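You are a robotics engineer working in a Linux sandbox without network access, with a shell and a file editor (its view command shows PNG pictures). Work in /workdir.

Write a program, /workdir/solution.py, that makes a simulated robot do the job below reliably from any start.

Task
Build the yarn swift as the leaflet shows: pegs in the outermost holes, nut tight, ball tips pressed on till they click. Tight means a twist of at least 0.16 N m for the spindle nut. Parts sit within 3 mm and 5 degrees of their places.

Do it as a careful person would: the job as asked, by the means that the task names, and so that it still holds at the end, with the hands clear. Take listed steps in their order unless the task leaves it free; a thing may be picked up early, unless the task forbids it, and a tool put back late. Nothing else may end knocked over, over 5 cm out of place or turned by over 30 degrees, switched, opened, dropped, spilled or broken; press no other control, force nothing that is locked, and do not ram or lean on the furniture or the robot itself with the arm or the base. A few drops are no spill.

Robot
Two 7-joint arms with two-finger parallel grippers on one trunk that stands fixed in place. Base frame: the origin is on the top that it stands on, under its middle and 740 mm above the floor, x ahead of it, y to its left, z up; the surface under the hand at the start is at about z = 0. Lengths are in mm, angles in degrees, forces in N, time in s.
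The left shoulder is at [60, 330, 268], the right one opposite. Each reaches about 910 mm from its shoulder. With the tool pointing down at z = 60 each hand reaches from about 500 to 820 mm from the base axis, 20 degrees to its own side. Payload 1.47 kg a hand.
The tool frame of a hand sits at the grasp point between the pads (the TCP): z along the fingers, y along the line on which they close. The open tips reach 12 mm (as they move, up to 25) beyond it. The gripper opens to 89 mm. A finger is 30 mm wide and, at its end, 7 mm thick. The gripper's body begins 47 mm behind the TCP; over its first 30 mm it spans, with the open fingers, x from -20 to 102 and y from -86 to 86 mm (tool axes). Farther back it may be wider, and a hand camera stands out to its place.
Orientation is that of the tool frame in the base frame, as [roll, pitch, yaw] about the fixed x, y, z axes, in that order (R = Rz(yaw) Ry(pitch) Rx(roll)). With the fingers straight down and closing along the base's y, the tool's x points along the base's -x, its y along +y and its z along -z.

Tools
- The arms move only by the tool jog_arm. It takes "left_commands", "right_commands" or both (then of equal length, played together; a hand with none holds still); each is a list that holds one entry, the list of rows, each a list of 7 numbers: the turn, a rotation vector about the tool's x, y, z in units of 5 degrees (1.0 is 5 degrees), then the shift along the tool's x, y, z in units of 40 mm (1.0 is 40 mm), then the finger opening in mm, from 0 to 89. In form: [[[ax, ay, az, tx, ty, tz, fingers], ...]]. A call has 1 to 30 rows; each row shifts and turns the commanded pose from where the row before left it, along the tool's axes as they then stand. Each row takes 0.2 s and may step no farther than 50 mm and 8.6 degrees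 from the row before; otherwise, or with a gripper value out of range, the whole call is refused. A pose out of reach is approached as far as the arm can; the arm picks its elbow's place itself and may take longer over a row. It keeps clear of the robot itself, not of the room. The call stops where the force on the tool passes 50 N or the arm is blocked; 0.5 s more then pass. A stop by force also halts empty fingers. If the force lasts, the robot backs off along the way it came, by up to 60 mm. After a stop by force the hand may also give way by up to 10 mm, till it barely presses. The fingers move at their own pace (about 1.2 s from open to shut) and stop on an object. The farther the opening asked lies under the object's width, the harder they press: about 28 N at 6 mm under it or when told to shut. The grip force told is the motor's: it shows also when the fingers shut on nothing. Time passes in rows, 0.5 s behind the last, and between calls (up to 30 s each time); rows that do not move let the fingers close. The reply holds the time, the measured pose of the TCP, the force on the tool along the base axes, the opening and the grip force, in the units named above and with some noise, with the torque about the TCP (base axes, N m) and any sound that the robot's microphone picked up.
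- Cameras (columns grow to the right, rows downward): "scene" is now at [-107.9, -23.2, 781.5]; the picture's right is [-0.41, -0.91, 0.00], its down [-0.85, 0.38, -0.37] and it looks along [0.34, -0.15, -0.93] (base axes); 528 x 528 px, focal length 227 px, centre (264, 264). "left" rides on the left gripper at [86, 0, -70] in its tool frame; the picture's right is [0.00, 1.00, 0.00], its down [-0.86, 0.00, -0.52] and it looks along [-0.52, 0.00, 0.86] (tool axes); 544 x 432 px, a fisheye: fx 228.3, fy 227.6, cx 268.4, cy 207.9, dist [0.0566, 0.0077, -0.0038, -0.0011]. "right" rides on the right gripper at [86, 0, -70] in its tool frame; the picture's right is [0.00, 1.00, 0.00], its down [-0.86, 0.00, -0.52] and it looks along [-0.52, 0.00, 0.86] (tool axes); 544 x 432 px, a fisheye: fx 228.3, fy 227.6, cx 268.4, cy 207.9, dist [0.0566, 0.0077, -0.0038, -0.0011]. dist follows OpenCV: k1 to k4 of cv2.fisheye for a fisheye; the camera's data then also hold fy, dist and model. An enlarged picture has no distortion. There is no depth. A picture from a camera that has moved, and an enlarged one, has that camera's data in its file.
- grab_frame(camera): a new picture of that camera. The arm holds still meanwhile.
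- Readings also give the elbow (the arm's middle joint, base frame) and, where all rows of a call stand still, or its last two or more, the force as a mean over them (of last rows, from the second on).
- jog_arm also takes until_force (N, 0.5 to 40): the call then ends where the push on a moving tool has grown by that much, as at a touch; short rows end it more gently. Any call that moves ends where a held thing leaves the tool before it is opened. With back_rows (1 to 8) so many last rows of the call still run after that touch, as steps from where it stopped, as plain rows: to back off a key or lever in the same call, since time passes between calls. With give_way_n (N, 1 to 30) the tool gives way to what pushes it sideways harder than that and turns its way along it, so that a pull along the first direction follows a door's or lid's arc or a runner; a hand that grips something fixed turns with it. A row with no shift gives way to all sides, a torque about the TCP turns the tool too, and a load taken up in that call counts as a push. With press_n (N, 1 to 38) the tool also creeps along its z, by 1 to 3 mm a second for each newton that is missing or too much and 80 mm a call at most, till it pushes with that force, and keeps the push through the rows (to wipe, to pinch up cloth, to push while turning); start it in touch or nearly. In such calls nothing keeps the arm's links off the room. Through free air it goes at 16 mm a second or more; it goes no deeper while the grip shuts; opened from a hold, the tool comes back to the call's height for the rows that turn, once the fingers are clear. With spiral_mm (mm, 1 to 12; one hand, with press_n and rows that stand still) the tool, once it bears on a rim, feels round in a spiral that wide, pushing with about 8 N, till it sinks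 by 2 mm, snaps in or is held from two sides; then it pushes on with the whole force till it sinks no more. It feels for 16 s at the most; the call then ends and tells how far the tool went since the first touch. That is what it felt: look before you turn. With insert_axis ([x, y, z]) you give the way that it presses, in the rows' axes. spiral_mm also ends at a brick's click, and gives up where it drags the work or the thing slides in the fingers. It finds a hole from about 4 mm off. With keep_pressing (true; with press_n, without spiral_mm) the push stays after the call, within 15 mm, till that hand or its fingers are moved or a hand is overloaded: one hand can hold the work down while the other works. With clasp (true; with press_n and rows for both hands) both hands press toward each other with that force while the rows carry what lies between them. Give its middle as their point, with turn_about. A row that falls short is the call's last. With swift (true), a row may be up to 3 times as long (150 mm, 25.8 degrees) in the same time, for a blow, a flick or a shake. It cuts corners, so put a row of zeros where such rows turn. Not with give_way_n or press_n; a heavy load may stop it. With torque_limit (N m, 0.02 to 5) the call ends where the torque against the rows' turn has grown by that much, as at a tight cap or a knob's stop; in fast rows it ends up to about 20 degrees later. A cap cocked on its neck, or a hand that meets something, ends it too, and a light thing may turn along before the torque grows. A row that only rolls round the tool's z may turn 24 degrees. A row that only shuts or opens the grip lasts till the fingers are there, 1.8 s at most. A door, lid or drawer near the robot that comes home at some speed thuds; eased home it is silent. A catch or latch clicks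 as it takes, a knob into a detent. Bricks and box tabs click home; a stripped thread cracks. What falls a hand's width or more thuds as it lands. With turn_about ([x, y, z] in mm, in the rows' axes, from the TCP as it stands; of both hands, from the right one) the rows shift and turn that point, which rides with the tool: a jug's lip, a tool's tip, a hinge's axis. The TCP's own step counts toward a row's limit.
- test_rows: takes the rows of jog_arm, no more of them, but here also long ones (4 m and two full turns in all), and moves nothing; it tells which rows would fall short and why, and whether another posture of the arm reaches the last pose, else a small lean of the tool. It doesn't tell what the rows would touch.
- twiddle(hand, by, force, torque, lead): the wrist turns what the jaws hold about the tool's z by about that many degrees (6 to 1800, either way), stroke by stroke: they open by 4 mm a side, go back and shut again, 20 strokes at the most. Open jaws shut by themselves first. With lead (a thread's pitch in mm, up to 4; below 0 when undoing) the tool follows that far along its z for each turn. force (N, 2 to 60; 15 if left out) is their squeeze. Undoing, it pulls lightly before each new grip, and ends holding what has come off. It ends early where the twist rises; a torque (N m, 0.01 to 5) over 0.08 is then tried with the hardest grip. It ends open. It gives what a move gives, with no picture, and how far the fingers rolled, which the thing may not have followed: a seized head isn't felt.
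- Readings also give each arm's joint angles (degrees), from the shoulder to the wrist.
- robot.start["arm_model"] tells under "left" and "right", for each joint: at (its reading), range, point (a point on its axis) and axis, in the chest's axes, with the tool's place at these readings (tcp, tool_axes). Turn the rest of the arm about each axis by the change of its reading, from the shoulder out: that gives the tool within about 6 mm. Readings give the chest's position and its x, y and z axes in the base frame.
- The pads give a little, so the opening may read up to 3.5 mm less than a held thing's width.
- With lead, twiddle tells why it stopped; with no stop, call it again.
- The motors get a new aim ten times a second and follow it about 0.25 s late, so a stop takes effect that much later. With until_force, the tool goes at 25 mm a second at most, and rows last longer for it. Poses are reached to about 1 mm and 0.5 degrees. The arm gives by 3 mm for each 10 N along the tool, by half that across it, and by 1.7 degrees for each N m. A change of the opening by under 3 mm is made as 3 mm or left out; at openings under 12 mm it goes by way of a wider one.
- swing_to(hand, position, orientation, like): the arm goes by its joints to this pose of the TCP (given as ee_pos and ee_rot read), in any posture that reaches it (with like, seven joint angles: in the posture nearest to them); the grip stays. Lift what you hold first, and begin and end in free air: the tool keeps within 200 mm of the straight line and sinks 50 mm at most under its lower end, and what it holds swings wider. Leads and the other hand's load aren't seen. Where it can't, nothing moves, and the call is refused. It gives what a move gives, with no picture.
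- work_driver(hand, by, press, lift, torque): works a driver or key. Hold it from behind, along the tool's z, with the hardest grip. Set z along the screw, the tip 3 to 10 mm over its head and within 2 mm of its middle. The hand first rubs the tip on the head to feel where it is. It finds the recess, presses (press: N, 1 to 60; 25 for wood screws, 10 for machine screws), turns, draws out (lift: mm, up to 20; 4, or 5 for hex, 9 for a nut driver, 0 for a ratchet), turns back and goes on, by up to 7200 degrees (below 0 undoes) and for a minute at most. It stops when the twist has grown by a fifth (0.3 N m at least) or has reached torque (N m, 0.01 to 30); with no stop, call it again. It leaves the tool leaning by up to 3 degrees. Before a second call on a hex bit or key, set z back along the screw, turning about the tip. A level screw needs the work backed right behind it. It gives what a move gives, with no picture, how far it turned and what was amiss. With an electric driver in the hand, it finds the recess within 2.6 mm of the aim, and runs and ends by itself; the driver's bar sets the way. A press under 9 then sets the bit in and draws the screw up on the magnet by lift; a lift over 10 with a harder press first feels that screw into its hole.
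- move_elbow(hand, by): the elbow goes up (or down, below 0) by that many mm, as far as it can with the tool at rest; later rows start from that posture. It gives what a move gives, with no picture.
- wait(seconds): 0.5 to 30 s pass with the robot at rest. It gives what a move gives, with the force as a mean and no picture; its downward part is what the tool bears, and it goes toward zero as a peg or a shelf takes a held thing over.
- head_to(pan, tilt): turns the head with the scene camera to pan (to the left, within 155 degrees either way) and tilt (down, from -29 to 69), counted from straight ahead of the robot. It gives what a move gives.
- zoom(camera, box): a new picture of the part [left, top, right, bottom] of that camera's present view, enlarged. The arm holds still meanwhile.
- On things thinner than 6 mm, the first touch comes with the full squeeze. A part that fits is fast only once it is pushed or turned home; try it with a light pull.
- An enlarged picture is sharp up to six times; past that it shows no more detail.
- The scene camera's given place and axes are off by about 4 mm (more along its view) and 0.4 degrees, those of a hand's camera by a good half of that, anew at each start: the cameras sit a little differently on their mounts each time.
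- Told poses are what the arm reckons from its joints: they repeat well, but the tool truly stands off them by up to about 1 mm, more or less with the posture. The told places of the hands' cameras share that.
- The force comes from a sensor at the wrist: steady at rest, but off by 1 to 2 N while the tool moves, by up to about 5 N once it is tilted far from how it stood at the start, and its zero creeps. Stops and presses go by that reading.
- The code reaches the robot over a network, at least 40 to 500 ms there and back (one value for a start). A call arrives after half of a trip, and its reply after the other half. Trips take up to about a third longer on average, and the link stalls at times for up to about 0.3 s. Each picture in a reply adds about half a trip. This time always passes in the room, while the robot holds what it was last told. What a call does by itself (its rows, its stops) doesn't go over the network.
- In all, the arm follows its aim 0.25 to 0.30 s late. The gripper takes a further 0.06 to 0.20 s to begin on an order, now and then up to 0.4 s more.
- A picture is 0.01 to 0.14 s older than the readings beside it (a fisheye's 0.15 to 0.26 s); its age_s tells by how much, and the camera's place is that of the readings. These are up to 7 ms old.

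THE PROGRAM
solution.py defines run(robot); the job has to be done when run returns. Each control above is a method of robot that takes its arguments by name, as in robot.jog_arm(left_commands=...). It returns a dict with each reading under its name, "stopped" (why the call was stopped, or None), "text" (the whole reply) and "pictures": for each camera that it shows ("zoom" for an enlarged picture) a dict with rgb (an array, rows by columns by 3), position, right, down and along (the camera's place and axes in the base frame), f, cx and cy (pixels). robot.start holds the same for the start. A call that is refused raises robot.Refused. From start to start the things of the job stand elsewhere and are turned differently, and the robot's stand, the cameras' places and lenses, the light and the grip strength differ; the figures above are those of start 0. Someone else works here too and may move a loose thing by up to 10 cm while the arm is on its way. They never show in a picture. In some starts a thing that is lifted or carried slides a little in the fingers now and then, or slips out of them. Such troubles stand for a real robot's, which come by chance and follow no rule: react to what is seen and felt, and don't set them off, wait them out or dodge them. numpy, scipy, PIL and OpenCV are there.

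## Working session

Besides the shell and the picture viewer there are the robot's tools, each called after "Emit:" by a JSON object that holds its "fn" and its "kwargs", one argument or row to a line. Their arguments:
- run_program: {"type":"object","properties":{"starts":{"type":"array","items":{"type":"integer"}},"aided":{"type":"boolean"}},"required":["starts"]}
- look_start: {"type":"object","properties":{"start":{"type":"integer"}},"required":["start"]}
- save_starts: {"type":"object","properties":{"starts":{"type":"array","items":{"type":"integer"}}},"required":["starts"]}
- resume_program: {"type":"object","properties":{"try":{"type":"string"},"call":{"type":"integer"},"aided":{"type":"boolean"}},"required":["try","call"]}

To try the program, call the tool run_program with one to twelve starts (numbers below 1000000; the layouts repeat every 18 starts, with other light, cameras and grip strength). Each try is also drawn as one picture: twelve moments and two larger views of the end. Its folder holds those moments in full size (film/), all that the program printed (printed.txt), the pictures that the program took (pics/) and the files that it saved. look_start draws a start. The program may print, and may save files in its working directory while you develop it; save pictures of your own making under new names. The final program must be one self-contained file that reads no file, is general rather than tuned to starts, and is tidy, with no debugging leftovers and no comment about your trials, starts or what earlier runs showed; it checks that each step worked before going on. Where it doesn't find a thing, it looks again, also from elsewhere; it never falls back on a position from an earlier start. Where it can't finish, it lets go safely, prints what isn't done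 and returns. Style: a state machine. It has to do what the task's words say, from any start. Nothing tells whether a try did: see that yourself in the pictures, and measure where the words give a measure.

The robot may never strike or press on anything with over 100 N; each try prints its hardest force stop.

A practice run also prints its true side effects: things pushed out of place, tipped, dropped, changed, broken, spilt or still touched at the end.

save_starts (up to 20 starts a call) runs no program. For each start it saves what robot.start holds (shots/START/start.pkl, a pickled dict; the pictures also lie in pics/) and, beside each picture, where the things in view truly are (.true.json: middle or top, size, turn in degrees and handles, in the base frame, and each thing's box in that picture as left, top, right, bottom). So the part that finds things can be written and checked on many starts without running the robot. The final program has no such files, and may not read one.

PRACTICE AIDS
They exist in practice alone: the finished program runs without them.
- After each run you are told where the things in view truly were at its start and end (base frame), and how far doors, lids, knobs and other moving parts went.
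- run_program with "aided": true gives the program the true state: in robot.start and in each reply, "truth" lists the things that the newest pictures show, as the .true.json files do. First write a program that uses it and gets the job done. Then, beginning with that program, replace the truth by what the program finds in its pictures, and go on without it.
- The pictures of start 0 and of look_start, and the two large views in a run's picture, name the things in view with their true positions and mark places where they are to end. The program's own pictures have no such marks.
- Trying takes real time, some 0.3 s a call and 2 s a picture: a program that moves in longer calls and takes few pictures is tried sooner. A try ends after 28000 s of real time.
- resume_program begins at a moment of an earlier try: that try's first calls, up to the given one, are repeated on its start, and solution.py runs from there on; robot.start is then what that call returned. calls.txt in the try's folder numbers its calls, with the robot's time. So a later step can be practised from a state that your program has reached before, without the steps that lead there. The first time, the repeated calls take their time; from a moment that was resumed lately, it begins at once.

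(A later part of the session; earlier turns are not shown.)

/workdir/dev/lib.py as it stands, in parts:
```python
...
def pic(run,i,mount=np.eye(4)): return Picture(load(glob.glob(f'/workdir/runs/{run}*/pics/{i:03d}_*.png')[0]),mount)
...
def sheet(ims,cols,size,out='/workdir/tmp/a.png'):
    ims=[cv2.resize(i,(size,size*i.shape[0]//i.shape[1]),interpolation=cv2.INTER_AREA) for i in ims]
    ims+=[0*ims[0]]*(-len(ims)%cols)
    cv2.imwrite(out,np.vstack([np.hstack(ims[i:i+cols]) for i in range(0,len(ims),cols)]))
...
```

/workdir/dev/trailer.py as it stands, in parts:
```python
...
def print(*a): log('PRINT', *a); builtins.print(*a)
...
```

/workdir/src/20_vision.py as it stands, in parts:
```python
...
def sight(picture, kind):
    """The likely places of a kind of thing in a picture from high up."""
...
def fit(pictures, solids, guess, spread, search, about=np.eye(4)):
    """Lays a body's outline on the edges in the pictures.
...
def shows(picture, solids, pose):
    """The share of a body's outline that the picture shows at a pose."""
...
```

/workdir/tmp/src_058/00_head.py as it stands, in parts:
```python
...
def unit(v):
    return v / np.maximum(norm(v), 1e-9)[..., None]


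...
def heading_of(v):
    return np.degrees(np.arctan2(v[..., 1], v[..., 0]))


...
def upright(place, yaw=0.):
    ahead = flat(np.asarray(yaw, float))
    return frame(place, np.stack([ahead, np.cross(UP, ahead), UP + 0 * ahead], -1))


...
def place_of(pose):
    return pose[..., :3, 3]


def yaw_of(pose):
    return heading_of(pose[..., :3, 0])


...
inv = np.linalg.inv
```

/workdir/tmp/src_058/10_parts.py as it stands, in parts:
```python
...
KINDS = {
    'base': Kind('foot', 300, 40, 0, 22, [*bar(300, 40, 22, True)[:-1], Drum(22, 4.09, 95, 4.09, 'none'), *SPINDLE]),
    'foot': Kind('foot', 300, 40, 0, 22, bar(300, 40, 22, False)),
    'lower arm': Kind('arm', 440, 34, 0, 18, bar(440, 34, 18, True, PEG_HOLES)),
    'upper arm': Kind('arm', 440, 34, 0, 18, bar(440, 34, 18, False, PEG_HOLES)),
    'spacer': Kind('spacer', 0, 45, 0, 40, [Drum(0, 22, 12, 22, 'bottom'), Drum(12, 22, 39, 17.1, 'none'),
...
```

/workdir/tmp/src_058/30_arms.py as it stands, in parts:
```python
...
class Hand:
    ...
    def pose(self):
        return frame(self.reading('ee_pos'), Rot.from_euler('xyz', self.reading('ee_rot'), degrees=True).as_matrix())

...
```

```bash
cd /workdir && cat src/30_arms.py; cat dev/lib.py
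```

```text
# ---------------------------------------------------------------- the arms

class Chain:
    """One arm's joints, built from the model that the robot gives."""

    def __init__(self, model, chest):
        self.at = np.array(model['at'])
        self.limits = np.array(model['range'])
        self.points = np.array(model['point']) + chest
        self.axes = unit(np.array(model['axis']))
        self.tcp = np.array(model['tcp']) + chest
        self.tool = Rot.from_matrix(np.array(model['tool_axes']).T).as_matrix()
        self.shoulder = self.points[0]
        points, axes, tool = (v[0] for v in self.forward(np.zeros((1, 7))))
        self.signs = np.sign([axes[0, 2], axes[4, 2], axes[6, 2]])
        self.upper, self.fore = points[3] - points[1], points[4] - points[3]
        self.wrist = place_of(tool) - points[4]

    def forward(self, q):
        """Joint points, joint axes and tool poses for rows of joint angles."""
        turn, shift = np.tile(np.eye(3), (len(q), 1, 1)), np.zeros((len(q), 3))
        points, axes = [], []
        for j in range(7):
            points.append(turn @ self.points[j] + shift)
            axes.append(turn @ self.axes[j])
            step = Rot.from_rotvec(np.outer(q[:, j] - self.at[j], self.axes[j]), degrees=True)
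            turn = turn @ step.as_matrix()
            shift = points[-1] - turn @ self.points[j]
        return np.stack(points, 1), np.stack(axes, 1), frame(turn @ self.tcp + shift, turn @ self.tool)

    def inverse(self, poses):
        """Joint angles with the elbow upright for tool poses, and which of them are in reach."""
        poses = np.reshape(poses, (-1, 4, 4))
        z = poses[:, :3, 2]
        upper, fore = norm(self.upper), norm(self.fore)
        hub = place_of(poses) - self.wrist[2] * z - self.shoulder
        out = unit(hub * [1, 1, 0])
        side = unit(out - z * dot(out, z)[:, None])
        for _ in range(8):
            wrist = hub + self.wrist[0] * side
            ahead, span = np.sign(dot(wrist, out)), np.maximum(norm(wrist), 1.)
            azimuth = heading_of(wrist * ahead[:, None])
            rise = np.arctan2(norm(wrist[:, :2]) * ahead, wrist[:, 2])
            a, b = (np.arccos(np.clip((m * m + span ** 2 - n * n) / (2 * m * span), -1, 1))
                    for m, n in ((upper, fore), (fore, upper)))
            pitch = rise + b - math.atan2(self.fore[0], self.fore[2])
            axis = flat(azimuth) * np.sin(pitch)[:, None] + UP * np.cos(pitch)[:, None]
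            normal = flat(azimuth + 90)
            hinge = np.cross(axis, z)
            hinge = unit(hinge * np.sign(dot(hinge, normal))[:, None] + 1e-3 * normal)
            before, side = side, unit(np.cross(z, hinge))

        def angle(start, end, about):
            return np.degrees(np.arctan2(dot(np.cross(start, end), about), dot(start, end)))

        shoulder = np.degrees(rise - a - math.atan2(self.upper[0], self.upper[2]))
        q = np.stack([azimuth * self.signs[0], shoulder, 0 * azimuth, np.degrees(pitch) - shoulder,
                      angle(normal, hinge, axis) * self.signs[1], angle(axis, z, hinge),
                      angle(side, poses[:, :3, 0], z) * self.signs[2]], 1)
        ok = (span < upper + fore - 12) & (span > 90) & (norm(side - before) < .01)
        ok &= np.all((q > self.limits[:, 0] + 4) & (q < self.limits[:, 1] - 4), 1)
        return q, ok


SHUT_TIP = 24.3


def tip_reach(opening):
    """How far the fingertips stand beyond the TCP."""
    return float(np.interp(opening, (22, 32, 45, 60, 75, 89), (25, 24.7, 23.5, 20.9, 17, 12)))


class Fingers(namedtuple('Fingers', 'opening')):
    """The edges of the fingertips that a hand's camera sees, in the tool's frame."""
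    LINES = np.array([((-13, .5, 0), (13, .5, 0)), ((-15, .25, -3), (-15, .25, -30)),
                      ((15, 2.5, -1.2), (15, 6.5, -1.2)), ((15, 7.2, -1), (15, 7.2, -9))])

    def edges(self, eye):
        lines = self.LINES + (0, self.opening / 2, tip_reach(self.opening))
        return [stretch(a, b, norm(b - a) / 12.5) for side in (1, -1) for a, b in lines * (1, side, 1)]

    def holds(self, p):
        return np.zeros(p.shape[:-1], bool)


class Hand:
    """An arm with its gripper and camera.

    aim is the pose that the motors were last given; shortfalls are the poses to which the robot would not go.
    """

    def __init__(self, robot, name, readings):
        self.robot, self.name, self.readings = robot, name, readings
        self.chain = Chain(robot.start['arm_model'][name], np.array(robot.start['chest position']))
        lens = robot.start['pictures'][name]
        self.eye = inv(self.pose) @ Picture(lens).told
        self.lens = np.array([[lens['f'], 0, lens['cx']], [0, lens['fy'], lens['cy']], [0, 0, 1]])
        self.distortion, self.picture_size = np.array(lens['dist'], float), lens['rgb'].shape[1::-1]
        self.mount, self.shortfalls = np.eye(4), []
        self.aim, self.opening, self.trail = self.pose, min(self.width, 89.), []
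        self.load, self.load_pose, self.load_width, self.clicked = None, None, 0., False

    def reading(self, what):
        return np.array(self.readings[f'{self.name}_{what}'], float)

    @property
    def pose(self):
        return frame(self.reading('ee_pos'), Rot.from_euler('xyz', self.reading('ee_rot'), degrees=True).as_matrix())

    @property
    def joints(self):
        return self.reading('joint angles')

    @property
    def width(self):
        return float(self.reading('width'))

    @property
    def thrust(self):
        """How hard the hand presses down."""
        return float(self.reading('contact_force')[2])

    @property
    def holding(self):
        return self.load is not None and abs(self.width - self.load_width) < 5 and self.reading('finger_force') > 10

    def shuns(self, poses):
        """Which of the poses lie within 25 mm and about 45 degrees of a shortfall."""
        return np.any([(norm(place_of(poses - pose)) < 25) & (np.sum(poses[:, :3, :3] * pose[:3, :3], (1, 2)) > 2.4)
                       for pose in self.shortfalls], 0)

    def take(self, part, load_pose):
        self.load, self.load_pose, self.load_width = part, load_pose, self.width

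    def call(self, control, **arguments):
        try:
            reply = getattr(self.robot, control)(**arguments)
        except self.robot.Refused as refusal:
            raise Trouble(f'{control} was refused: {refusal}') from refusal
        self.readings.update({key: value for key, value in reply.items() if key != 'pictures'})
        heard = reply['text'].partition('heard:')[2]
        self.clicked |= 'snap' in heard or 'click' in heard
        return reply

    def jog(self, poses, **options):
        """One row to each of the poses. Tells why the call stopped early, if it did."""
        rows = [[*(turn_between(a, b) / 5), *(place_of(inv(a) @ b) / 40), self.opening]
                for a, b in zip([self.aim, *poses], poses)]
        stopped = self.call('jog_arm', **{f'{self.name}_commands': [np.array(rows).tolist()]}, **options)['stopped']
        if 'press_n' in options:
            self.aim = self.pose
        elif stopped:
            way = unit(place_of(poses[-1]) - place_of(self.aim))
            self.aim = shifted(self.aim, way * dot(way, place_of(self.pose) - place_of(self.aim)))
        else:
            self.aim = poses[-1]
        if norm(place_of(self.aim) - place_of(self.pose)) > 8 + .6 * norm(self.reading('contact_force')):
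            self.aim = self.pose
            if not stopped:
                self.shortfalls.append(poses[-1])
                return 'fell short'
        return stopped

    def glide(self, goal, step=30., **options):
        """Moves in a straight line, by step mm a row. Tells why it stopped early, if it did."""
        count = math.ceil(max(norm(place_of(goal) - place_of(self.aim)) / step,
                              norm(turn_between(self.aim, goal)) / min(step / 2, 7), 1e-3))
        poses = [between(self.aim, goal, (k + 1) / count) for k in range(count)]
        for first in range(0, count, 30):
            stopped = self.jog(poses[first:first + 30], **options)
            if stopped:
                return stopped
        return None

    def move(self, goal, step=30., **options):
        stopped = self.glide(goal, step, **options)
        if stopped:
            raise Trouble(f'the {self.name} hand was stopped: {stopped}')

    def home_in(self, goal, tolerance=.35):
        """Comes down on a pose, again and again with the miss taken out, as the joints have play."""
        aim = goal
        for _ in range(3):
            self.move(raised(aim, 8))
            self.jog([raised(aim, 4), aim])
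            miss = place_of(goal) - place_of(self.pose)
            if norm(miss[:2]) < tolerance:
                break
            aim = shifted(aim, .7 * miss)

    def swing(self, goal, joints):
        """Goes by the joints to a pose. Where the robot won't swing, the tool is led along the same way."""
        angles = Rot.from_matrix(goal[:3, :3]).as_euler('xyz', degrees=True)
        try:
            stopped = self.call('swing_to', hand=self.name, position=place_of(goal).tolist(),
                                orientation=angles.tolist(), like=joints.tolist())['stopped']
        except Trouble:
            way = np.linspace(self.joints, joints, 2 + int(abs(joints - self.joints).max() / 10))
            for pose in [*self.chain.forward(way)[2][1:-1], goal]:
                self.move(pose)
            return
        self.aim = self.pose if stopped else goal
        if stopped:
            raise Trouble(f'the {self.name} arm was stopped: {stopped}')

    def set_fingers(self, opening):
        self.opening = float(np.clip(opening, 0, 89))
        for _ in range(3):
            before = self.width
            self.jog([self.aim] * 2)
            if abs(self.width - self.opening) < 2 or abs(self.width - before) < .5 or self.reading('finger_force') > 15:
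                break

    def look(self, point, radius):
        """An enlarged picture of what lies within radius of a point."""
        local = carry(inv(self.pose @ self.eye), point)
        middle = cv2.fisheye.distortPoints(local[None, None, :2] / max(local[2], 1.), self.lens, self.distortion)[0, 0]
        half = int(np.clip(self.lens[0, 0] * radius / norm(local), 36, 140))
        corner = np.clip(middle - half, 0, np.array(self.picture_size) - 2 * half).astype(int)
        return self.zoom([*corner.tolist(), *(corner + 2 * half).tolist()])

    def zoom(self, box):
        data = self.call('zoom', camera=self.name, box=box)['pictures']['zoom']
        return Picture(data, self.mount, (self.pose, self.width, tip_reach(self.width)))

    def check_camera(self):
        """Corrects the camera's place on the hand by where it sees the open fingertips."""
        picture = self.look(carry(self.pose, UP * 8), self.width / 2 + 22)
        picture.gripper = None
        found = fit([picture], [Fingers(self.width)], self.pose, (5, 5, 5, 0, 0, 0), (6, 6, 10),
                    frame(axes=self.eye[:3, :3]))
        if found.support > SEEN:
            self.mount = inv(picture.told) @ self.pose @ inv(found.pose) @ picture.pose


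def tipping(hub, point, angle):
    """How the cross moves when it tips on its spindle, down on the side of a point."""
    out = unit((point - hub) * [1, 1, 0])
    return frame(hub + 10 * out) @ nudge([0, 0, 0, *(np.cross(UP, out) * angle)]) @ frame(-hub - 10 * out)


class Push:
    """A push at the end of an arm. The cross tips on its spindle under it, so the hand follows that arc.

    seat is the tool's pose with the part home and the cross level; height tells how far the part is from home.
    """
    PLAY, SLACK, GIVE = 4.3, .7, .11

    def __init__(self, hand, hub, seat, height):
        self.hand, self.hub, self.seat = hand, hub, seat
        self.rest, self.lead = hand.thrust, UP * height
        self.follow([self.tipped(shifted(seat, self.lead), angle) for angle in np.linspace(0, self.PLAY, 10)])

    def tipped(self, pose, angle):
        return tipping(self.hub, place_of(self.seat), angle) @ pose

    def follow(self, poses):
        stopped = self.hand.jog(poses)
        if stopped:
            raise Trouble(f'the push was stopped: {stopped}')
        self.force = self.hand.thrust - self.rest
        self.angle = self.PLAY + self.SLACK + self.GIVE * self.force
        *self.drift, self.height = place_of(self.tipped(self.hand.pose, -self.angle)) - place_of(self.seat)

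    def press(self, force, lowest):
        """Goes deeper till the force is reached or the height is down to lowest."""
        while self.force < force and self.height > lowest:
            by = np.clip(.6 * (force - self.force), 1, 2.5)
            self.lead = self.lead - [*(.4 * np.array(self.drift)), by]
            self.follow([self.tipped(shifted(self.seat, self.lead + UP * left), self.angle) for left in (by / 2, 0)])

    def rock(self, radius):
        """Circles about the line of the push, to free a held part that has caught on an edge."""
        leads = [*(self.lead + radius * flat(np.arange(0, 361, 45))), self.lead]
        self.follow([self.tipped(shifted(self.seat, lead), self.angle) for lead in leads])

    def lead_aside(self, by):
        """Takes the top of a peg along sideways. The push keeps the cross from turning with it."""
        self.seat = shifted(self.seat, by)
        self.follow([self.tipped(shifted(self.seat, self.lead - by * s), self.angle) for s in np.linspace(1, 0, 9)])

    def roll(self, lean):
        """Leans the shut fingertips all round about a ball's middle, which rights one that sits askew."""
        middle = frame(UP * (SHUT_TIP + KINDS['ball'].width / 2))
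        turns = lean * np.r_[.5, np.ones(13), .5, 0][:, None] * flat(np.arange(16) * 30.)
        self.follow([self.hand.aim @ middle @ nudge([0, 0, 0, *turn]) @ inv(middle) for turn in turns])

    def ease_off(self):
        """Takes the force off and lets the cross come back level."""
        slack, shares = UP * self.height, np.linspace(1, 0, 12)
        leads = slack + np.outer(np.maximum(2 * shares - 1, 0), self.lead - slack)
        self.hand.jog([self.tipped(shifted(self.seat, lead), self.angle * s) for lead, s in zip(leads, shares)])
import glob, json, sys, time, pickle, os
for _f in sorted(glob.glob('/workdir/src/*.py')): exec(compile(open(_f).read(), _f, 'exec'))
np.set_printoptions(precision=2, suppress=True, linewidth=160)
def load(f):
    c=json.load(open(f[:-4]+'.json'))
    for k in ('position','right','down','along','dist'):
        if k in c: c[k]=np.array(c[k],float)
    c['rgb']=cv2.imread(f)[...,::-1].copy(); return c
def pic(run,i,mount=np.eye(4)): return Picture(load(glob.glob(f'/workdir/runs/{run}*/pics/{i:03d}_*.png')[0]),mount)
def draw(p,solids,pose,text=''):
    im=p.rgb.astype(np.uint8)[...,::-1].copy(); t=Trace(p,solids,pose)
    for u in t.pixels: cv2.circle(im,tuple(int(v*16) for v in u),22,(0,255,0),-1,cv2.LINE_AA,4)
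    cv2.putText(im,text,(4,22),0,.7,(0,255,255),2); return im
def sheet(ims,cols,size,out='/workdir/tmp/a.png'):
    ims=[cv2.resize(i,(size,size*i.shape[0]//i.shape[1]),interpolation=cv2.INTER_AREA) for i in ims]
    ims+=[0*ims[0]]*(-len(ims)%cols)
    cv2.imwrite(out,np.vstack([np.hstack(ims[i:i+cols]) for i in range(0,len(ims),cols)]))
class FakeRobot:
    class Refused(Exception): pass
    def __init__(s,st): s.start=pickle.load(open(f'/workdir/shots/{st}/start.pkl','rb'))
def fake_room(st):
    r=FakeRobot(st); rd={k:v for k,v in r.start.items() if k!='pictures'}
    hands=[Hand(r,n,rd) for n in('left','right')]; room=Room(hands,pickle.load(open('/workdir/tmp/sides.pkl','rb'))[st]); room.parts=[]
    L=pickle.load(open('/workdir/tmp/layouts.pkl','rb'))[st]
    for k,v in L.items():
        v=sorted(v,key=lambda p:p[1,3]); names={'foot':['base','foot'],'arm':['lower arm','upper arm']}.get(k,[k]*4)
        room.parts+=[Part(n,p) for n,p in zip(names,v)]
    room.parts+=[Part('peg',L['rack'][0]@frame((x,0,22))) for x in RACK_PLACES]
    return room
def topview(room,extra=(),text=''):
    im=np.full((300,620,3),255,np.uint8); y0=room.table_sides[1]+60
    def px(p): return (int((y0-p[1])*.4),int((650-p[0])*.4))
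    def box(o,c):
        h=np.array(o.half,float)
        if h[0]==0 and abs(o.pose[2,2])<.5: cv2.line(im,px(carry(o.pose,-h)),px(carry(o.pose,h)),(0,160,0),5)
        elif h[0]==0: cv2.circle(im,px(place_of(o.pose)),int(o.radius*.4),c,1)
        else: cv2.polylines(im,[cv2.convexHull(np.array([px(carry(o.pose,h*[a,b,d])) for a in(-1,1) for b in(-1,1) for d in(-1,1)]))],True,c,1)
    for o in room.walls()+MAST+room.columns(): box(o,(0,0,0))
    for p in room.parts:
        for o in obstacles_of(p.name,p.pose): box(o,(0,0,200) if p.name=='ball' else (150,80,0))
    for n,p in extra:
        for o in obstacles_of(n,p): box(o,(0,160,0))
    cv2.putText(im,text,(4,18),0,.55,(0,0,0),1); return im
def state(run,call):
    G=globals()
    class U(pickle.Unpickler):
        def persistent_load(s,i): return None if i=='robot' else G[i]
    return U(open(glob.glob(f'/workdir/runs/{run}*/state_{call:04d}.pkl')[0],'rb')).load()[0]
def logged(run,n):
    """picture, solids, guess, result of a logged fit"""
    d=glob.glob(f'/workdir/runs/{run}*')[0]
    rec=[r for r in pickle.load(open(d+'/fits.pkl','rb')) if r[0]==n][0]; told,pose,gr=rec[2][0]
    best=None
    for f in glob.glob(d+'/pics/*zoom.json'):
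        c=json.load(open(f)); e=norm(np.array(c['position'])-place_of(told))+norm(np.array(c['along'])-told[:3,2])*50
        if e<.5:
            P=Picture(load(f[:-5]+'.png'),inv(told)@pose,gr); k=(abs(P.project(carry(rec[4],[0,0,np.mean([s[1][0] if s[0]=='Drum' else 10 for s in rec[7]])]))-272).max())
            if best is None or k<best[0]: best=(k,P)
    return best[1],[globals()[a](*b) for a,b in rec[7]],rec[3],rec[4]
from scipy.spatial import cKDTree
def dims(factory,views,free=None):
    """views: (picture, pose, free axes 'xyz')"""
    d=np.array(factory.__defaults__,float); d0=d.copy(); poses=[v[1] for v in views]
    for it in range(7):
        T=[]
        for k,(P,_,ax) in enumerate(views):
            r=fit([P],factory(*d),poses[k],[5*('x' in ax),5*('y' in ax),5*('z' in ax),0,0,0],(3*('x' in ax),3*('y' in ax),0) if it==0 else (0,0,0)); poses[k]=r.pose
            t=Trace(P,factory(*d),r.pose); t.snap(P.slopes(1.3),1.4 if it<3 else .6); T.append(t)
        def res(v):
            out=[]
            for k,(P,_,ax) in enumerate(views):
                t=T[k]; X=poses[k]@frame(v[len(d)+3*k:][:3]*[a in ax for a in 'xyz']); eye=carry(inv(X),place_of(P.pose))
                pts,tg=(np.vstack(a) for a in zip(*(e for s in factory(*v[:len(d)]) for e in s.edges(eye))))
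                _,j=cKDTree(pts).query(t.points); pts,tg=pts[j],tg[j]
                u=P.project(carry(X,pts)); n=unit((P.project(carry(X,pts+.1*tg))-u)[:,::-1]*[1,-1]); n*=np.sign(np.sum(n*t.normals,1))[:,None]
                out.append(t.weights*np.sum((u-t.edges)*n,1)/t.scale)
            return np.concatenate(out)
        v=np.r_[d,np.zeros(3*len(views))]; r=res(v); J=np.clip(np.stack([(res(v+1e-3*e)-r)/1e-3 for e in np.eye(len(v))],1),-4,4); w=1/(1+(r/.3)**2)
        v=v-np.linalg.solve(J.T@(w[:,None]*J)+.3*np.eye(len(v)),J.T@(w*r)); d=v[:len(d)]
        poses=[X@frame(v[len(d)+3*k:][:3]) for k,X in enumerate(poses)]
    print(factory.__name__,dict(zip(factory.__code__.co_varnames,d.round(2).tolist())))
    ims=[]
    for (P,G,ax),X in zip(views,poses):
        r=fit([P],factory(*d),X,[5,5,5,0,0,0],(0,0,0)); print('  ',place_of(X),place_of(inv(G)@X),'free',place_of(inv(X)@r.pose),'%.2f'%r.support); ims.append(draw(P,factory(*d),X))
    return ims
def gather(runs,want):
    """(run, fit number, who, picture, solids, result) of logged fits for which want(who, solids, rec) holds"""
    out=[]
    for d in runs:
        recs=pickle.load(open(d+'/fits.pkl','rb')); pics=[(f,json.load(open(f))) for f in sorted(glob.glob(d+'/pics/*zoom.json'))]
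        who={int(l.split()[1]):l.split()[2] for l in open(d+'/log.txt') if l.startswith('  fit ')}
        for r in recs:
            S=[globals()[a](*b) for a,b in r[7]]
            if not want(who[r[0]],S,r): continue
            told,pose,gr=r[2][0]; best=None
            for f,c in pics:
                if norm(np.array(c['position'])-place_of(told))+norm(np.array(c['along'])-told[:3,2])*50<.05:
                    P=Picture(load(f[:-5]+'.png'),inv(told)@pose,gr); best=P
            if best: out.append((d[-2:],r[0],who[r[0]],best,S,r[4]))
    return out
def zooms(d):
    """call number -> picture file"""
    fs=sorted(glob.glob(d+'/pics/*zoom.png'),key=lambda f:int(os.path.basename(f).split('_')[0]))
    cs=[int(l.split()[0]) for l in open(d+'/calls.txt') if l.rstrip().endswith('zoom')]
    assert len(fs)==len(cs),(len(fs),len(cs))
    return dict(zip(cs,fs))
```

```bash
cd /workdir && cat runs/058_start163/printed.txt; echo ---; cat runs/058_start168/printed.txt; cat tmp/zl.py; cat tmp/e_040.py; cat dev/build.py
```

```text
the left hand was stopped: stopped in row 7 (left hand): the held thing left the tool; the commanded pose is now the measured one
the left hand was stopped: stopped in row 12 (left hand): the force on the tool changed by as much as was asked; the commanded pose now lies on the row's line, as far along as the tool got
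the foot is not where it was seen
the foot is not where it was seen
the nut does not get tight
The yarn swift is built.
---
the right arm was stopped: stopped (right hand): the held thing left the tool; the commanded pose is now the measured one
the foot is not where it was seen
the foot is not where it was seen
the foot was not found
the foot was not found
the foot was not found
the foot was not found
the foot was not found
the foot was not found
the foot was not found
the foot was not found
the foot was not found
Not done: foot, spacer, washer, lower arm, upper arm, washer, nut, peg, peg, peg, peg, ball, ball, ball, ball
import json,glob,sys,numpy as np
run=sys.argv[1]; t0,t1=map(float,sys.argv[2:4])
calls=[l.split() for l in open(f'runs/{run}/calls.txt') if l.split() and l.split()[0].isdigit()]
z=[c for c in calls if c[3]=='zoom']
fs=sorted(glob.glob(f'runs/{run}/pics/*zoom.json'),key=lambda f:int(f.split('/')[-1].split('_')[0]))
print(len(z),len(fs))
m={c[0]:f for c,f in zip(z,fs)}
for c in calls:
    if t0<=float(c[1])<=t1:
        if c[0] in m:
            d=json.load(open(m[c[0]])); print('\n',c[0],c[1],m[c[0]].split('/')[-1], np.round(d['position']), np.round(d['along'],2), round(d['f']),end=' | ')
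        else: print(c[0]+':'+c[3][:3],end=' ')


def _run(robot):
    import random
    random.seed(int(robot.start['pictures']['scene']['rgb'].sum()))
    job = Job(robot); done = set()
    def once(tag, p):
        key = (tag, len(job.built))
        if key in done: return False
        done.add(key); return random.random() < p
    _bring = Job.bring; which = random.choice([8, 9, 10, 11])
    def bring(s):
        n = len(s.built)
        if n == which and once('peg', .9) or n == 0 and once('base', .5):
            h = s.hand; way = (place_of(s.move.put) - place_of(s.move.pick)) * [1, 1, 0]
            at = place_of(s.move.pick) + way * random.uniform(0, .4)
            try: s.send(h, frame((*at[:2], 190), h.aim[:3, :3]))
            except Trouble: pass
            log('EXP let go'); h.opening = 40.; h.jog([shifted(h.aim, unit(way + [1, 0, 0]) * 20 * k) for k in range(1, 6)]); raise Trouble('released')
        return _bring(s)
    Job.bring = bring
    job.run(job.survey)
import sys,glob,re,base64,zlib
# build.py final | dev [rundir call [experiment.py]]
src=''.join(open(f).read() for f in sorted(glob.glob('/workdir/src/*.py')))
if sys.argv[1]!='final':
    states=re.findall(r'    def (\w+)\(self\):',src[src.index('# -- states'):])
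    states=[s for s in states if s not in('seat_pose','let_go')]
    res=None
    if len(sys.argv)>2:
        c=int(sys.argv[3]); res=(c,base64.b64encode(zlib.compress(open(glob.glob(f'/workdir/runs/{sys.argv[2]}*/state_{c:04d}.pkl')[0],'rb').read())).decode())
    src+=f'\n_STATES={states}\n_RESUME={res!r}\n'+open('/workdir/dev/trailer.py').read()
    if len(sys.argv)>4: src+=open(sys.argv[4]).read()
compile(src,'solution.py','exec'); open('/workdir/solution.py','w').write(src)
```

```bash
cd /workdir && ls runs/058_start168/ runs/058_start168/pics | head -120; ls dev; cat dev/dbg.py 2>/dev/null | head -120
```

```text
runs/058_start168/:
calls.txt
film
film.png
pics
printed.txt
solution.py

runs/058_start168/pics:
000_left.json
000_left.png
000_right.json
000_right.png
000_scene.json
000_scene.png
005_zoom.json
005_zoom.png
006_zoom.json
006_zoom.png
008_zoom.json
008_zoom.png
009_zoom.json
009_zoom.png
015_zoom.json
015_zoom.png
016_zoom.json
016_zoom.png
023_zoom.json
023_zoom.png
045_zoom.json
045_zoom.png
048_zoom.json
048_zoom.png
050_zoom.json
050_zoom.png
053_zoom.json
053_zoom.png
058_zoom.json
058_zoom.png
067_zoom.json
067_zoom.png
068_zoom.json
068_zoom.png
078_zoom.json
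078_zoom.png
082_zoom.json
082_zoom.png
084_zoom.json
084_zoom.png
088_zoom.json
088_zoom.png
094_zoom.json
094_zoom.png
100_zoom.json
100_zoom.png
101_zoom.json
101_zoom.png
108_zoom.json
108_zoom.png
112_zoom.json
112_zoom.png
117_zoom.json
117_zoom.png
119_zoom.json
119_zoom.png
122_zoom.json
122_zoom.png
127_zoom.json
127_zoom.png
133_zoom.json
133_zoom.png
134_zoom.json
134_zoom.png
140_zoom.json
140_zoom.png
145_zoom.json
145_zoom.png
150_zoom.json
150_zoom.png
152_zoom.json
152_zoom.png
156_zoom.json
156_zoom.png
161_zoom.json
161_zoom.png
165_zoom.json
165_zoom.png
167_zoom.json
167_zoom.png
171_zoom.json
171_zoom.png
176_zoom.json
176_zoom.png
181_zoom.json
181_zoom.png
185_zoom.json
185_zoom.png
187_zoom.json
187_zoom.png
190_zoom.json
190_zoom.png
195_zoom.json
195_zoom.png
200_zoom.json
200_zoom.png
204_zoom.json
204_zoom.png
206_zoom.json
206_zoom.png
211_zoom.json
211_zoom.png
215_zoom.json
215_zoom.png
219_zoom.json
219_zoom.png
222_zoom.json
222_zoom.png
225_zoom.json
225_zoom.png
230_zoom.json
base.py
build.py
cam.py
dimfit.py
ed.py
fits.py
kin.py
lg.sh
lib.py
mont.py
pl.sh
pushes.sh
sides.py
tr.sh
trailer.py
```

```bash
cd /workdir && python3 tmp/zl.py 058_start168 60 200 | head -30; echo; echo; python3 tmp/zl.py 058_start163 60 260 | head -40; cat dev/trailer.py
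```

```text
72 72
27:swi 28:jog 29:jog 30:jog 31:jog 32:jog 33:jog 34:swi 
 35 74.2 045_zoom.json [ 254. -382.  240.] [ 0.1   0.51 -0.86] 1017 | 36:swi 
 37 77.7 048_zoom.json [ 354. -283.  240.] [-0.51 -0.08 -0.86] 1017 | 38:swi 
 39 81.2 050_zoom.json [ 226. -222.  240.] [ 0.25 -0.45 -0.86] 1017 | 40:swi 
 41 83.0 053_zoom.json [ 270. -281.  230.] [-0.1  -0.51 -0.86] 711 | 42:swi 43:swi 44:jog 
 45 90.8 058_zoom.json [437. 161. 166.] [-0.51 -0.11 -0.86] 765 | 46:jog 47:jog 48:jog 49:jog 50:jog 51:jog 
 52 101.2 067_zoom.json [437. 165.  97.] [-0.5  -0.11 -0.86] 784 | 
 53 101.6 068_zoom.json [437. 164.  97.] [-0.5  -0.11 -0.86] 339 | 54:jog 55:jog 56:swi 57:jog 58:jog 59:jog 60:swi 
 61 113.8 078_zoom.json [396. -20. 500.] [-0.52  0.   -0.86] 290 | 62:swi 63:swi 
 64 120.9 082_zoom.json [ 338. -808.  500.] [-0.52  0.   -0.86] 290 | 65:swi 
 66 124.0 084_zoom.json [ 337. -479.  500.] [-0.52  0.   -0.86] 290 | 67:swi 68:swi 
 69 128.0 088_zoom.json [ 337. -139.  500.] [-0.52  0.   -0.86] 290 | 70:swi 71:swi 72:swi 73:swi 
 74 136.8 094_zoom.json [335. 190. 499.] [-0.52 -0.   -0.86] 290 | 75:jog 76:swi 77:swi 78:swi 
 79 148.3 100_zoom.json [ 322. -226.  270.] [-0.31 -0.42 -0.85] 1694 | 
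 80 149.0 101_zoom.json [ 322. -226.  270.] [-0.31 -0.42 -0.85] 290 | 81:swi 82:swi 83:swi 84:jog 
 85 162.2 108_zoom.json [355. -40. 164.] [ 0.    0.72 -0.69] 583 | 86:jog 87:jog 88:swi 
 89 167.5 112_zoom.json [396.  61. 500.] [-0.52  0.   -0.86] 290 | 90:swi 91:swi 92:swi 
 93 175.6 117_zoom.json [ 466. -679.  500.] [-0.52 -0.   -0.86] 290 | 94:swi 
 95 178.5 119_zoom.json [ 467. -390.  500.] [-0.52 -0.   -0.86] 290 | 96:swi 
 97 180.8 122_zoom.json [467. -99. 500.] [-0.52 -0.   -0.86] 290 | 98:swi 99:swi 100:swi 101:swi 
 102 189.9 127_zoom.json [465. 190. 500.] [-0.51  0.   -0.86] 290 | 103:jog 104:swi 105:swi 

152 152
24:jog 25:jog 26:swi 27:jog 28:jog 29:jog 30:jog 31:jog 32:jog 33:swi 
 34 82.0 045_zoom.json [256. 279. 240.] [ 0.1   0.51 -0.86] 1016 | 35:swi 
 36 86.1 048_zoom.json [357. 377. 240.] [-0.51 -0.08 -0.86] 1017 | 37:swi 
 38 90.2 050_zoom.json [231. 438. 239.] [ 0.25 -0.45 -0.86] 1016 | 39:swi 
 40 92.4 053_zoom.json [276. 379. 230.] [-0.1  -0.51 -0.85] 695 | 41:swi 42:swi 43:jog 
 44 100.9 058_zoom.json [-24. 775. 166.] [ 0.51 -0.08 -0.86] 754 | 45:jog 46:jog 47:jog 48:jog 49:jog 50:jog 51:jog 52:jog 
 53 115.8 069_zoom.json [-27. 776.  96.] [ 0.51 -0.08 -0.86] 780 | 
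 54 116.4 070_zoom.json [-27. 776.  96.] [ 0.51 -0.08 -0.86] 340 | 55:jog 56:jog 57:jog 58:jog 59:jog 60:swi 
 61 130.4 079_zoom.json [396. 763. 500.] [-0.52  0.   -0.85] 290 | 62:jog 63:swi 
 64 137.7 083_zoom.json [343. 313. 269.] [-0.42  0.31 -0.85] 1691 | 
 65 138.6 084_zoom.json [343. 313. 269.] [-0.42  0.31 -0.85] 290 | 66:swi 67:swi 68:jog 
 69 146.9 089_zoom.json [-25. 780. 166.] [ 0.51 -0.09 -0.86] 752 | 70:jog 71:jog 72:jog 73:jog 74:swi 
 75 160.5 096_zoom.json [396. 765. 500.] [-0.52  0.   -0.86] 290 | 76:jog 77:swi 
 78 166.9 100_zoom.json [344. 313. 270.] [-0.42  0.3  -0.86] 1691 | 
 79 167.8 101_zoom.json [344. 313. 270.] [-0.42  0.3  -0.86] 290 | 80:swi 81:swi 82:jog 
 83 175.8 106_zoom.json [-45. 815. 167.] [ 0.51 -0.09 -0.86] 752 | 84:jog 85:jog 86:swi 
 87 183.1 110_zoom.json [395. 780. 500.] [-0.52  0.   -0.86] 290 | 88:jog 89:swi 
 90 189.6 114_zoom.json [343. 312. 270.] [-0.42  0.31 -0.86] 1691 | 
 91 190.6 115_zoom.json [344. 313. 270.] [-0.42  0.31 -0.86] 290 | 92:swi 93:swi 94:jog 
 95 198.4 120_zoom.json [-46. 815. 166.] [ 0.51 -0.09 -0.86] 752 | 96:jog 97:jog 98:swi 
 99 205.6 125_zoom.json [396. 780. 500.] [-0.52  0.   -0.86] 290 | 100:swi 101:swi 
 102 211.7 128_zoom.json [ 338. -219.  500.] [-0.52  0.   -0.86] 290 | 103:swi 104:swi 105:swi 
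 106 218.8 133_zoom.json [336. 110. 500.] [-0.52 -0.   -0.86] 290 | 107:swi 108:swi 
 109 224.1 136_zoom.json [336. 449. 500.] [-0.52  0.   -0.86] 290 | 110:swi 
 111 227.0 138_zoom.json [335. 780. 500.] [-0.52  0.   -0.86] 290 | 112:jog 113:swi 
 114 236.2 142_zoom.json [343. 312. 270.] [-0.42  0.3  -0.86] 1691 | 
 115 237.2 143_zoom.json [343. 312. 270.] [-0.42  0.3  -0.86] 290 | 116:swi 117:swi 118:jog 
 119 247.3 148_zoom.json [-61. 814. 166.] [ 0.51 -0.09 -0.86] 754 | 120:jog 121:jog 122:jog 123:jog 124:jog 125:jog 
 126 258.8 156_zoom.json [-67. 816.  97.] [ 0.51 -0.09 -0.86] 780 | 
 127 259.5 157_zoom.json [-67. 816.  97.] [ 0.51 -0.09 -0.86] 340 | 

# ======== development wrapper
import builtins, pickle, io, base64, zlib, time, traceback, os
np.set_printoptions(precision=1, suppress=True, linewidth=200)
_log = open('log.txt', 'w')
def log(*a): builtins.print(*a, file=_log, flush=True)
def print(*a): log('PRINT', *a); builtins.print(*a)
_G = globals(); _N = {'calls': 0, 'fits': 0, 'sheet': []}
class _Proxy:
    def __init__(s, r): s._r = r; s.start = r.start; s.Refused = r.Refused
    def __getattr__(s, name):
        def f(**k):
            _N['calls'] += 1
            h = k.get('hand') or k.get('camera') or ('left' if 'left_commands' in k else 'right')
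            try: o = getattr(s._r, name)(**k)
            except s.Refused as e: log(' ', _N['calls'], name, 'REFUSED', e); raise
            if name in ('zoom', 'grab_frame'): return o
            ex = {a: b for a, b in k.items() if 'commands' not in a and a not in ('hand', 'position', 'orientation', 'like')}
            g = lambda w: np.array(o[h + '_' + w])
            txt = [l for l in o['text'].split('\n') if l.strip() and not l.startswith(('left_', 'right_', 'chest', 'head pan', 'time_s', 'right joints', 'left joints'))]
            log(' ', _N['calls'], '%.0fs' % o['time_s'], name[:5], h[0], len(k[h + '_commands'][0]) if name == 'jog_arm' else '', ex or '', g('ee_pos'), g('ee_rot'), 'F', g('contact_force'), 'T', (g('ft_torque') * 100).round().astype(int), 'w', g('width'), g('finger_force'), *[t[:22] if 'changed by as much' in t else t for t in txt])
            return o
        return f
class _P(pickle.Pickler):
    def persistent_id(s, o):
        if isinstance(o, _Proxy): return 'robot'
        if isinstance(o, type) and _G.get(o.__name__) is o: return o.__name__
class _U(pickle.Unpickler):
    def persistent_load(s, i): return s.robot if i == 'robot' else _G[i]
def _draw(p, solids, pose, text):
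    im = p.rgb.astype(np.uint8)[..., ::-1].copy()
    for u in Trace(p, solids, pose).pixels: cv2.circle(im, tuple(int(v * 16) for v in u), 24, (0, 255, 0), -1, cv2.LINE_AA, 4)
    cv2.putText(im, text, (4, 28), 0, .9, (0, 255, 255), 2); return im
_fit = fit
def fit(pictures, solids, guess, spread, search, *k):
    r = _fit(pictures, solids, guess, spread, search, *k); _N['fits'] += 1
    who = traceback.extract_stack()[-2].name
    if who.startswith('<'): who = traceback.extract_stack()[-3].name
    log('  fit', _N['fits'], who, 'sup %.2f' % r.support, 'n', len(r.traces[0].points), 'at', place_of(r.pose), 'd', place_of(inv(guess) @ r.pose), turn_between(guess, r.pose))
    cv2.imwrite('fit_%03d.jpg' % _N['fits'], _draw(pictures[0], solids, r.pose, '%d %s %.2f' % (_N['fits'], who, r.support)))
    _FITS.append((_N['fits'], _N['calls'], [(p.told, p.pose, p.gripper) for p in pictures], guess, r.pose, spread, search, [(type(x).__name__, tuple(x)) for x in solids])); pickle.dump(_FITS, open('fits.pkl', 'wb'))
    return r
_FITS = []
_shows = shows
def shows(*a):
    r = _shows(*a); log('  shows %.2f' % r); return r
_fit_mount = fit_mount
def fit_mount(*a):
    m, p = _fit_mount(*a); log('  mount', place_of(m), (turn_between(np.eye(4), m) * 10), 'body', place_of(p), yaw_of(p)); return m, p
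_follow = Push.follow
def _f(s, poses):
    _follow(s, poses); log('     push F %.1f h %.1f' % (s.force, s.height), np.array(s.drift), 'rock' if traceback.extract_stack()[-2].name == 'rock' else '')
Push.follow = _f
def _wrap(name):
    f = getattr(Job, name)
    def g(self):
        if not _N.get('depth'):
            b = io.BytesIO(); _P(b).dump((self, name)); open('state_%04d.pkl' % _N['calls'], 'wb').write(b.getvalue())
        log('STATE', name, 'call', _N['calls'], 'built', len(self.built), self.part.name if self.part else '')
        try: return f(self)
        except Trouble as t: log('TROUBLE', t); raise
    g.__name__ = name; setattr(Job, name, g)
import inspect, re
for _n in _STATES: _wrap(_n)
_run = run
def run(robot):
    r = _Proxy(robot)
    try:
        if _RESUME:
            u = _U(io.BytesIO(zlib.decompress(base64.b64decode(_RESUME[1])))); u.robot = r; job, name = u.load(); _N['calls'] = _RESUME[0]
            if 'experiment' in _G: return experiment(job, name)
            if hasattr(job, 'run'): return job.run(getattr(job, name))
            state = getattr(job, name)
            while state: state = state()
        else: _run(r)
    except Exception:
        log(traceback.format_exc()); builtins.print(traceback.format_exc()[-400:])
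```

```bash
cd /workdir && cat > tmp/w1.py <<'E'
exec(open('/workdir/dev/lib.py').read())
ims=[]
for run,i in (('058_start168',78),('058_start168',88),('058_start168',108),('058_start163',106)):
    ims.append(pic(run,i).rgb.astype(np.uint8)[...,::-1])
sheet(ims,2,600)
E
python3 tmp/w1.py
```

```text
(no output)
```

View /workdir/tmp/a.png

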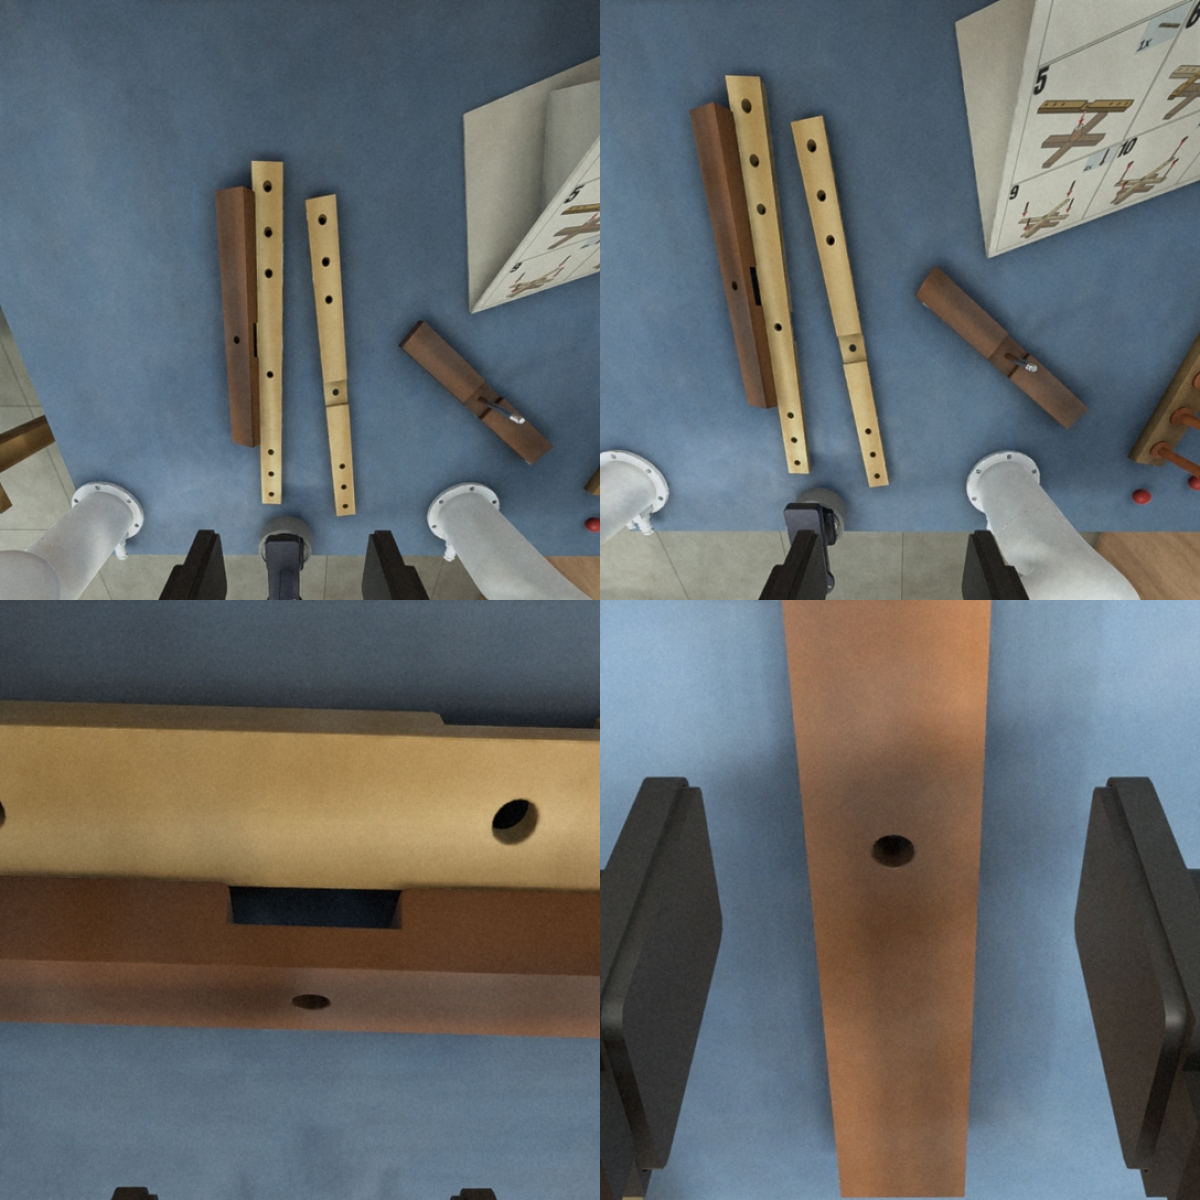

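```bash
cd /workdir && cat > tmp/w2.py <<'E'
exec(open('/workdir/dev/lib.py').read())
for a,b in ((96,106),(110,120)):
    s=max([s for s in sight(pic('058_start163',a),'foot') if s.pose[1,3]>600],key=lambda s:s.score)
    p=pic('058_start163',b)
    for along in (15,25,30,36):
        f=fit([p],KINDS['foot'].solids,s.pose,(8,8,3,0,0,3),(along,15,0))
        print(a,along,round(s.score,2),place_of(inv(s.pose)@f.pose),round(f.support,2),round(shows(p,KINDS['foot'].solids[-1:],f.pose),2))
E
python3 tmp/w2.py
```

```text
96 15 1.2 [3.33 2.11 3.36] 0.95 1.0
96 25 1.2 [3.31 2.11 3.37] 0.94 1.0
96 30 1.2 [3.31 2.11 3.36] 0.94 1.0
96 36 1.2 [3.29 2.11 3.35] 0.94 1.0
110 15 1.21 [2.97 2.1  3.49] 0.95 1.0
110 25 1.21 [2.97 2.1  3.49] 0.95 1.0
110 30 1.21 [3.01 2.1  3.51] 0.95 1.0
110 36 1.21 [2.99 2.1  3.5 ] 0.95 1.0
```

```bash
cd /workdir && cat > tmp/w2.py <<'E'
exec(open('/workdir/dev/lib.py').read())
for a,b in ((96,106),(110,120),(138,148)):
    S=[s for s in sight(pic('058_start163',a),'foot') if s.pose[1,3]>600]
    print([(round(s.score,2),place_of(s.pose),round(float(yaw_of(s.pose)),1)) for s in S])
    p=pic('058_start163',b)
    c=place_of(p.pose); d=unit(p.pose[:3,2]*[1,1,0]); g=upright(c*[1,1,0]+d*(86+68),heading_of(d))
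    print('run guess',place_of(g))
    for along in (15,25,30,36):
        f=fit([p],KINDS['foot'].solids,g,(8,8,3,0,0,3),(along,15,0))
        print(a,along,place_of(f.pose),round(f.support,2),round(shows(p,KINDS['foot'].solids[-1:],f.pose),2))
E
python3 tmp/w2.py
```

```text
[(1.2, array([ 88.32, 789.93,   0.  ]), 170.1), (0.76, array([288.45, 644.95,   0.  ]), 175.2)]
run guess [106.41 787.58   0.  ]
96 15 [101.06 785.65   3.44] 0.85 0.08
96 25 [ 84.84 788.41   3.34] 0.94 1.0
96 30 [ 84.84 788.4    3.32] 0.94 1.0
96 36 [ 84.82 788.41   3.35] 0.94 1.0
[(1.21, array([ 87.98, 790.08,   0.  ]), 170.1), (0.78, array([288.27, 645.4 ,   0.  ]), 175.3)]
run guess [105.48 787.54   0.  ]
110 15 [100.72 785.82   3.4 ] 0.86 0.14
110 25 [ 84.64 788.53   3.51] 0.96 1.0
110 30 [ 84.63 788.53   3.51] 0.96 1.0
110 36 [ 84.63 788.53   3.5 ] 0.95 1.0
[(1.23, array([ 87.08, 790.6 ,   0.  ]), 170.2)]
run guess [ 90.69 786.02   0.  ]
138 15 [ 84.45 788.53   3.54] 0.94 1.0
138 25 [ 84.44 788.53   3.55] 0.94 1.0
138 30 [ 84.45 788.53   3.54] 0.94 1.0
138 36 [ 84.46 788.53   3.54] 0.94 1.0
```

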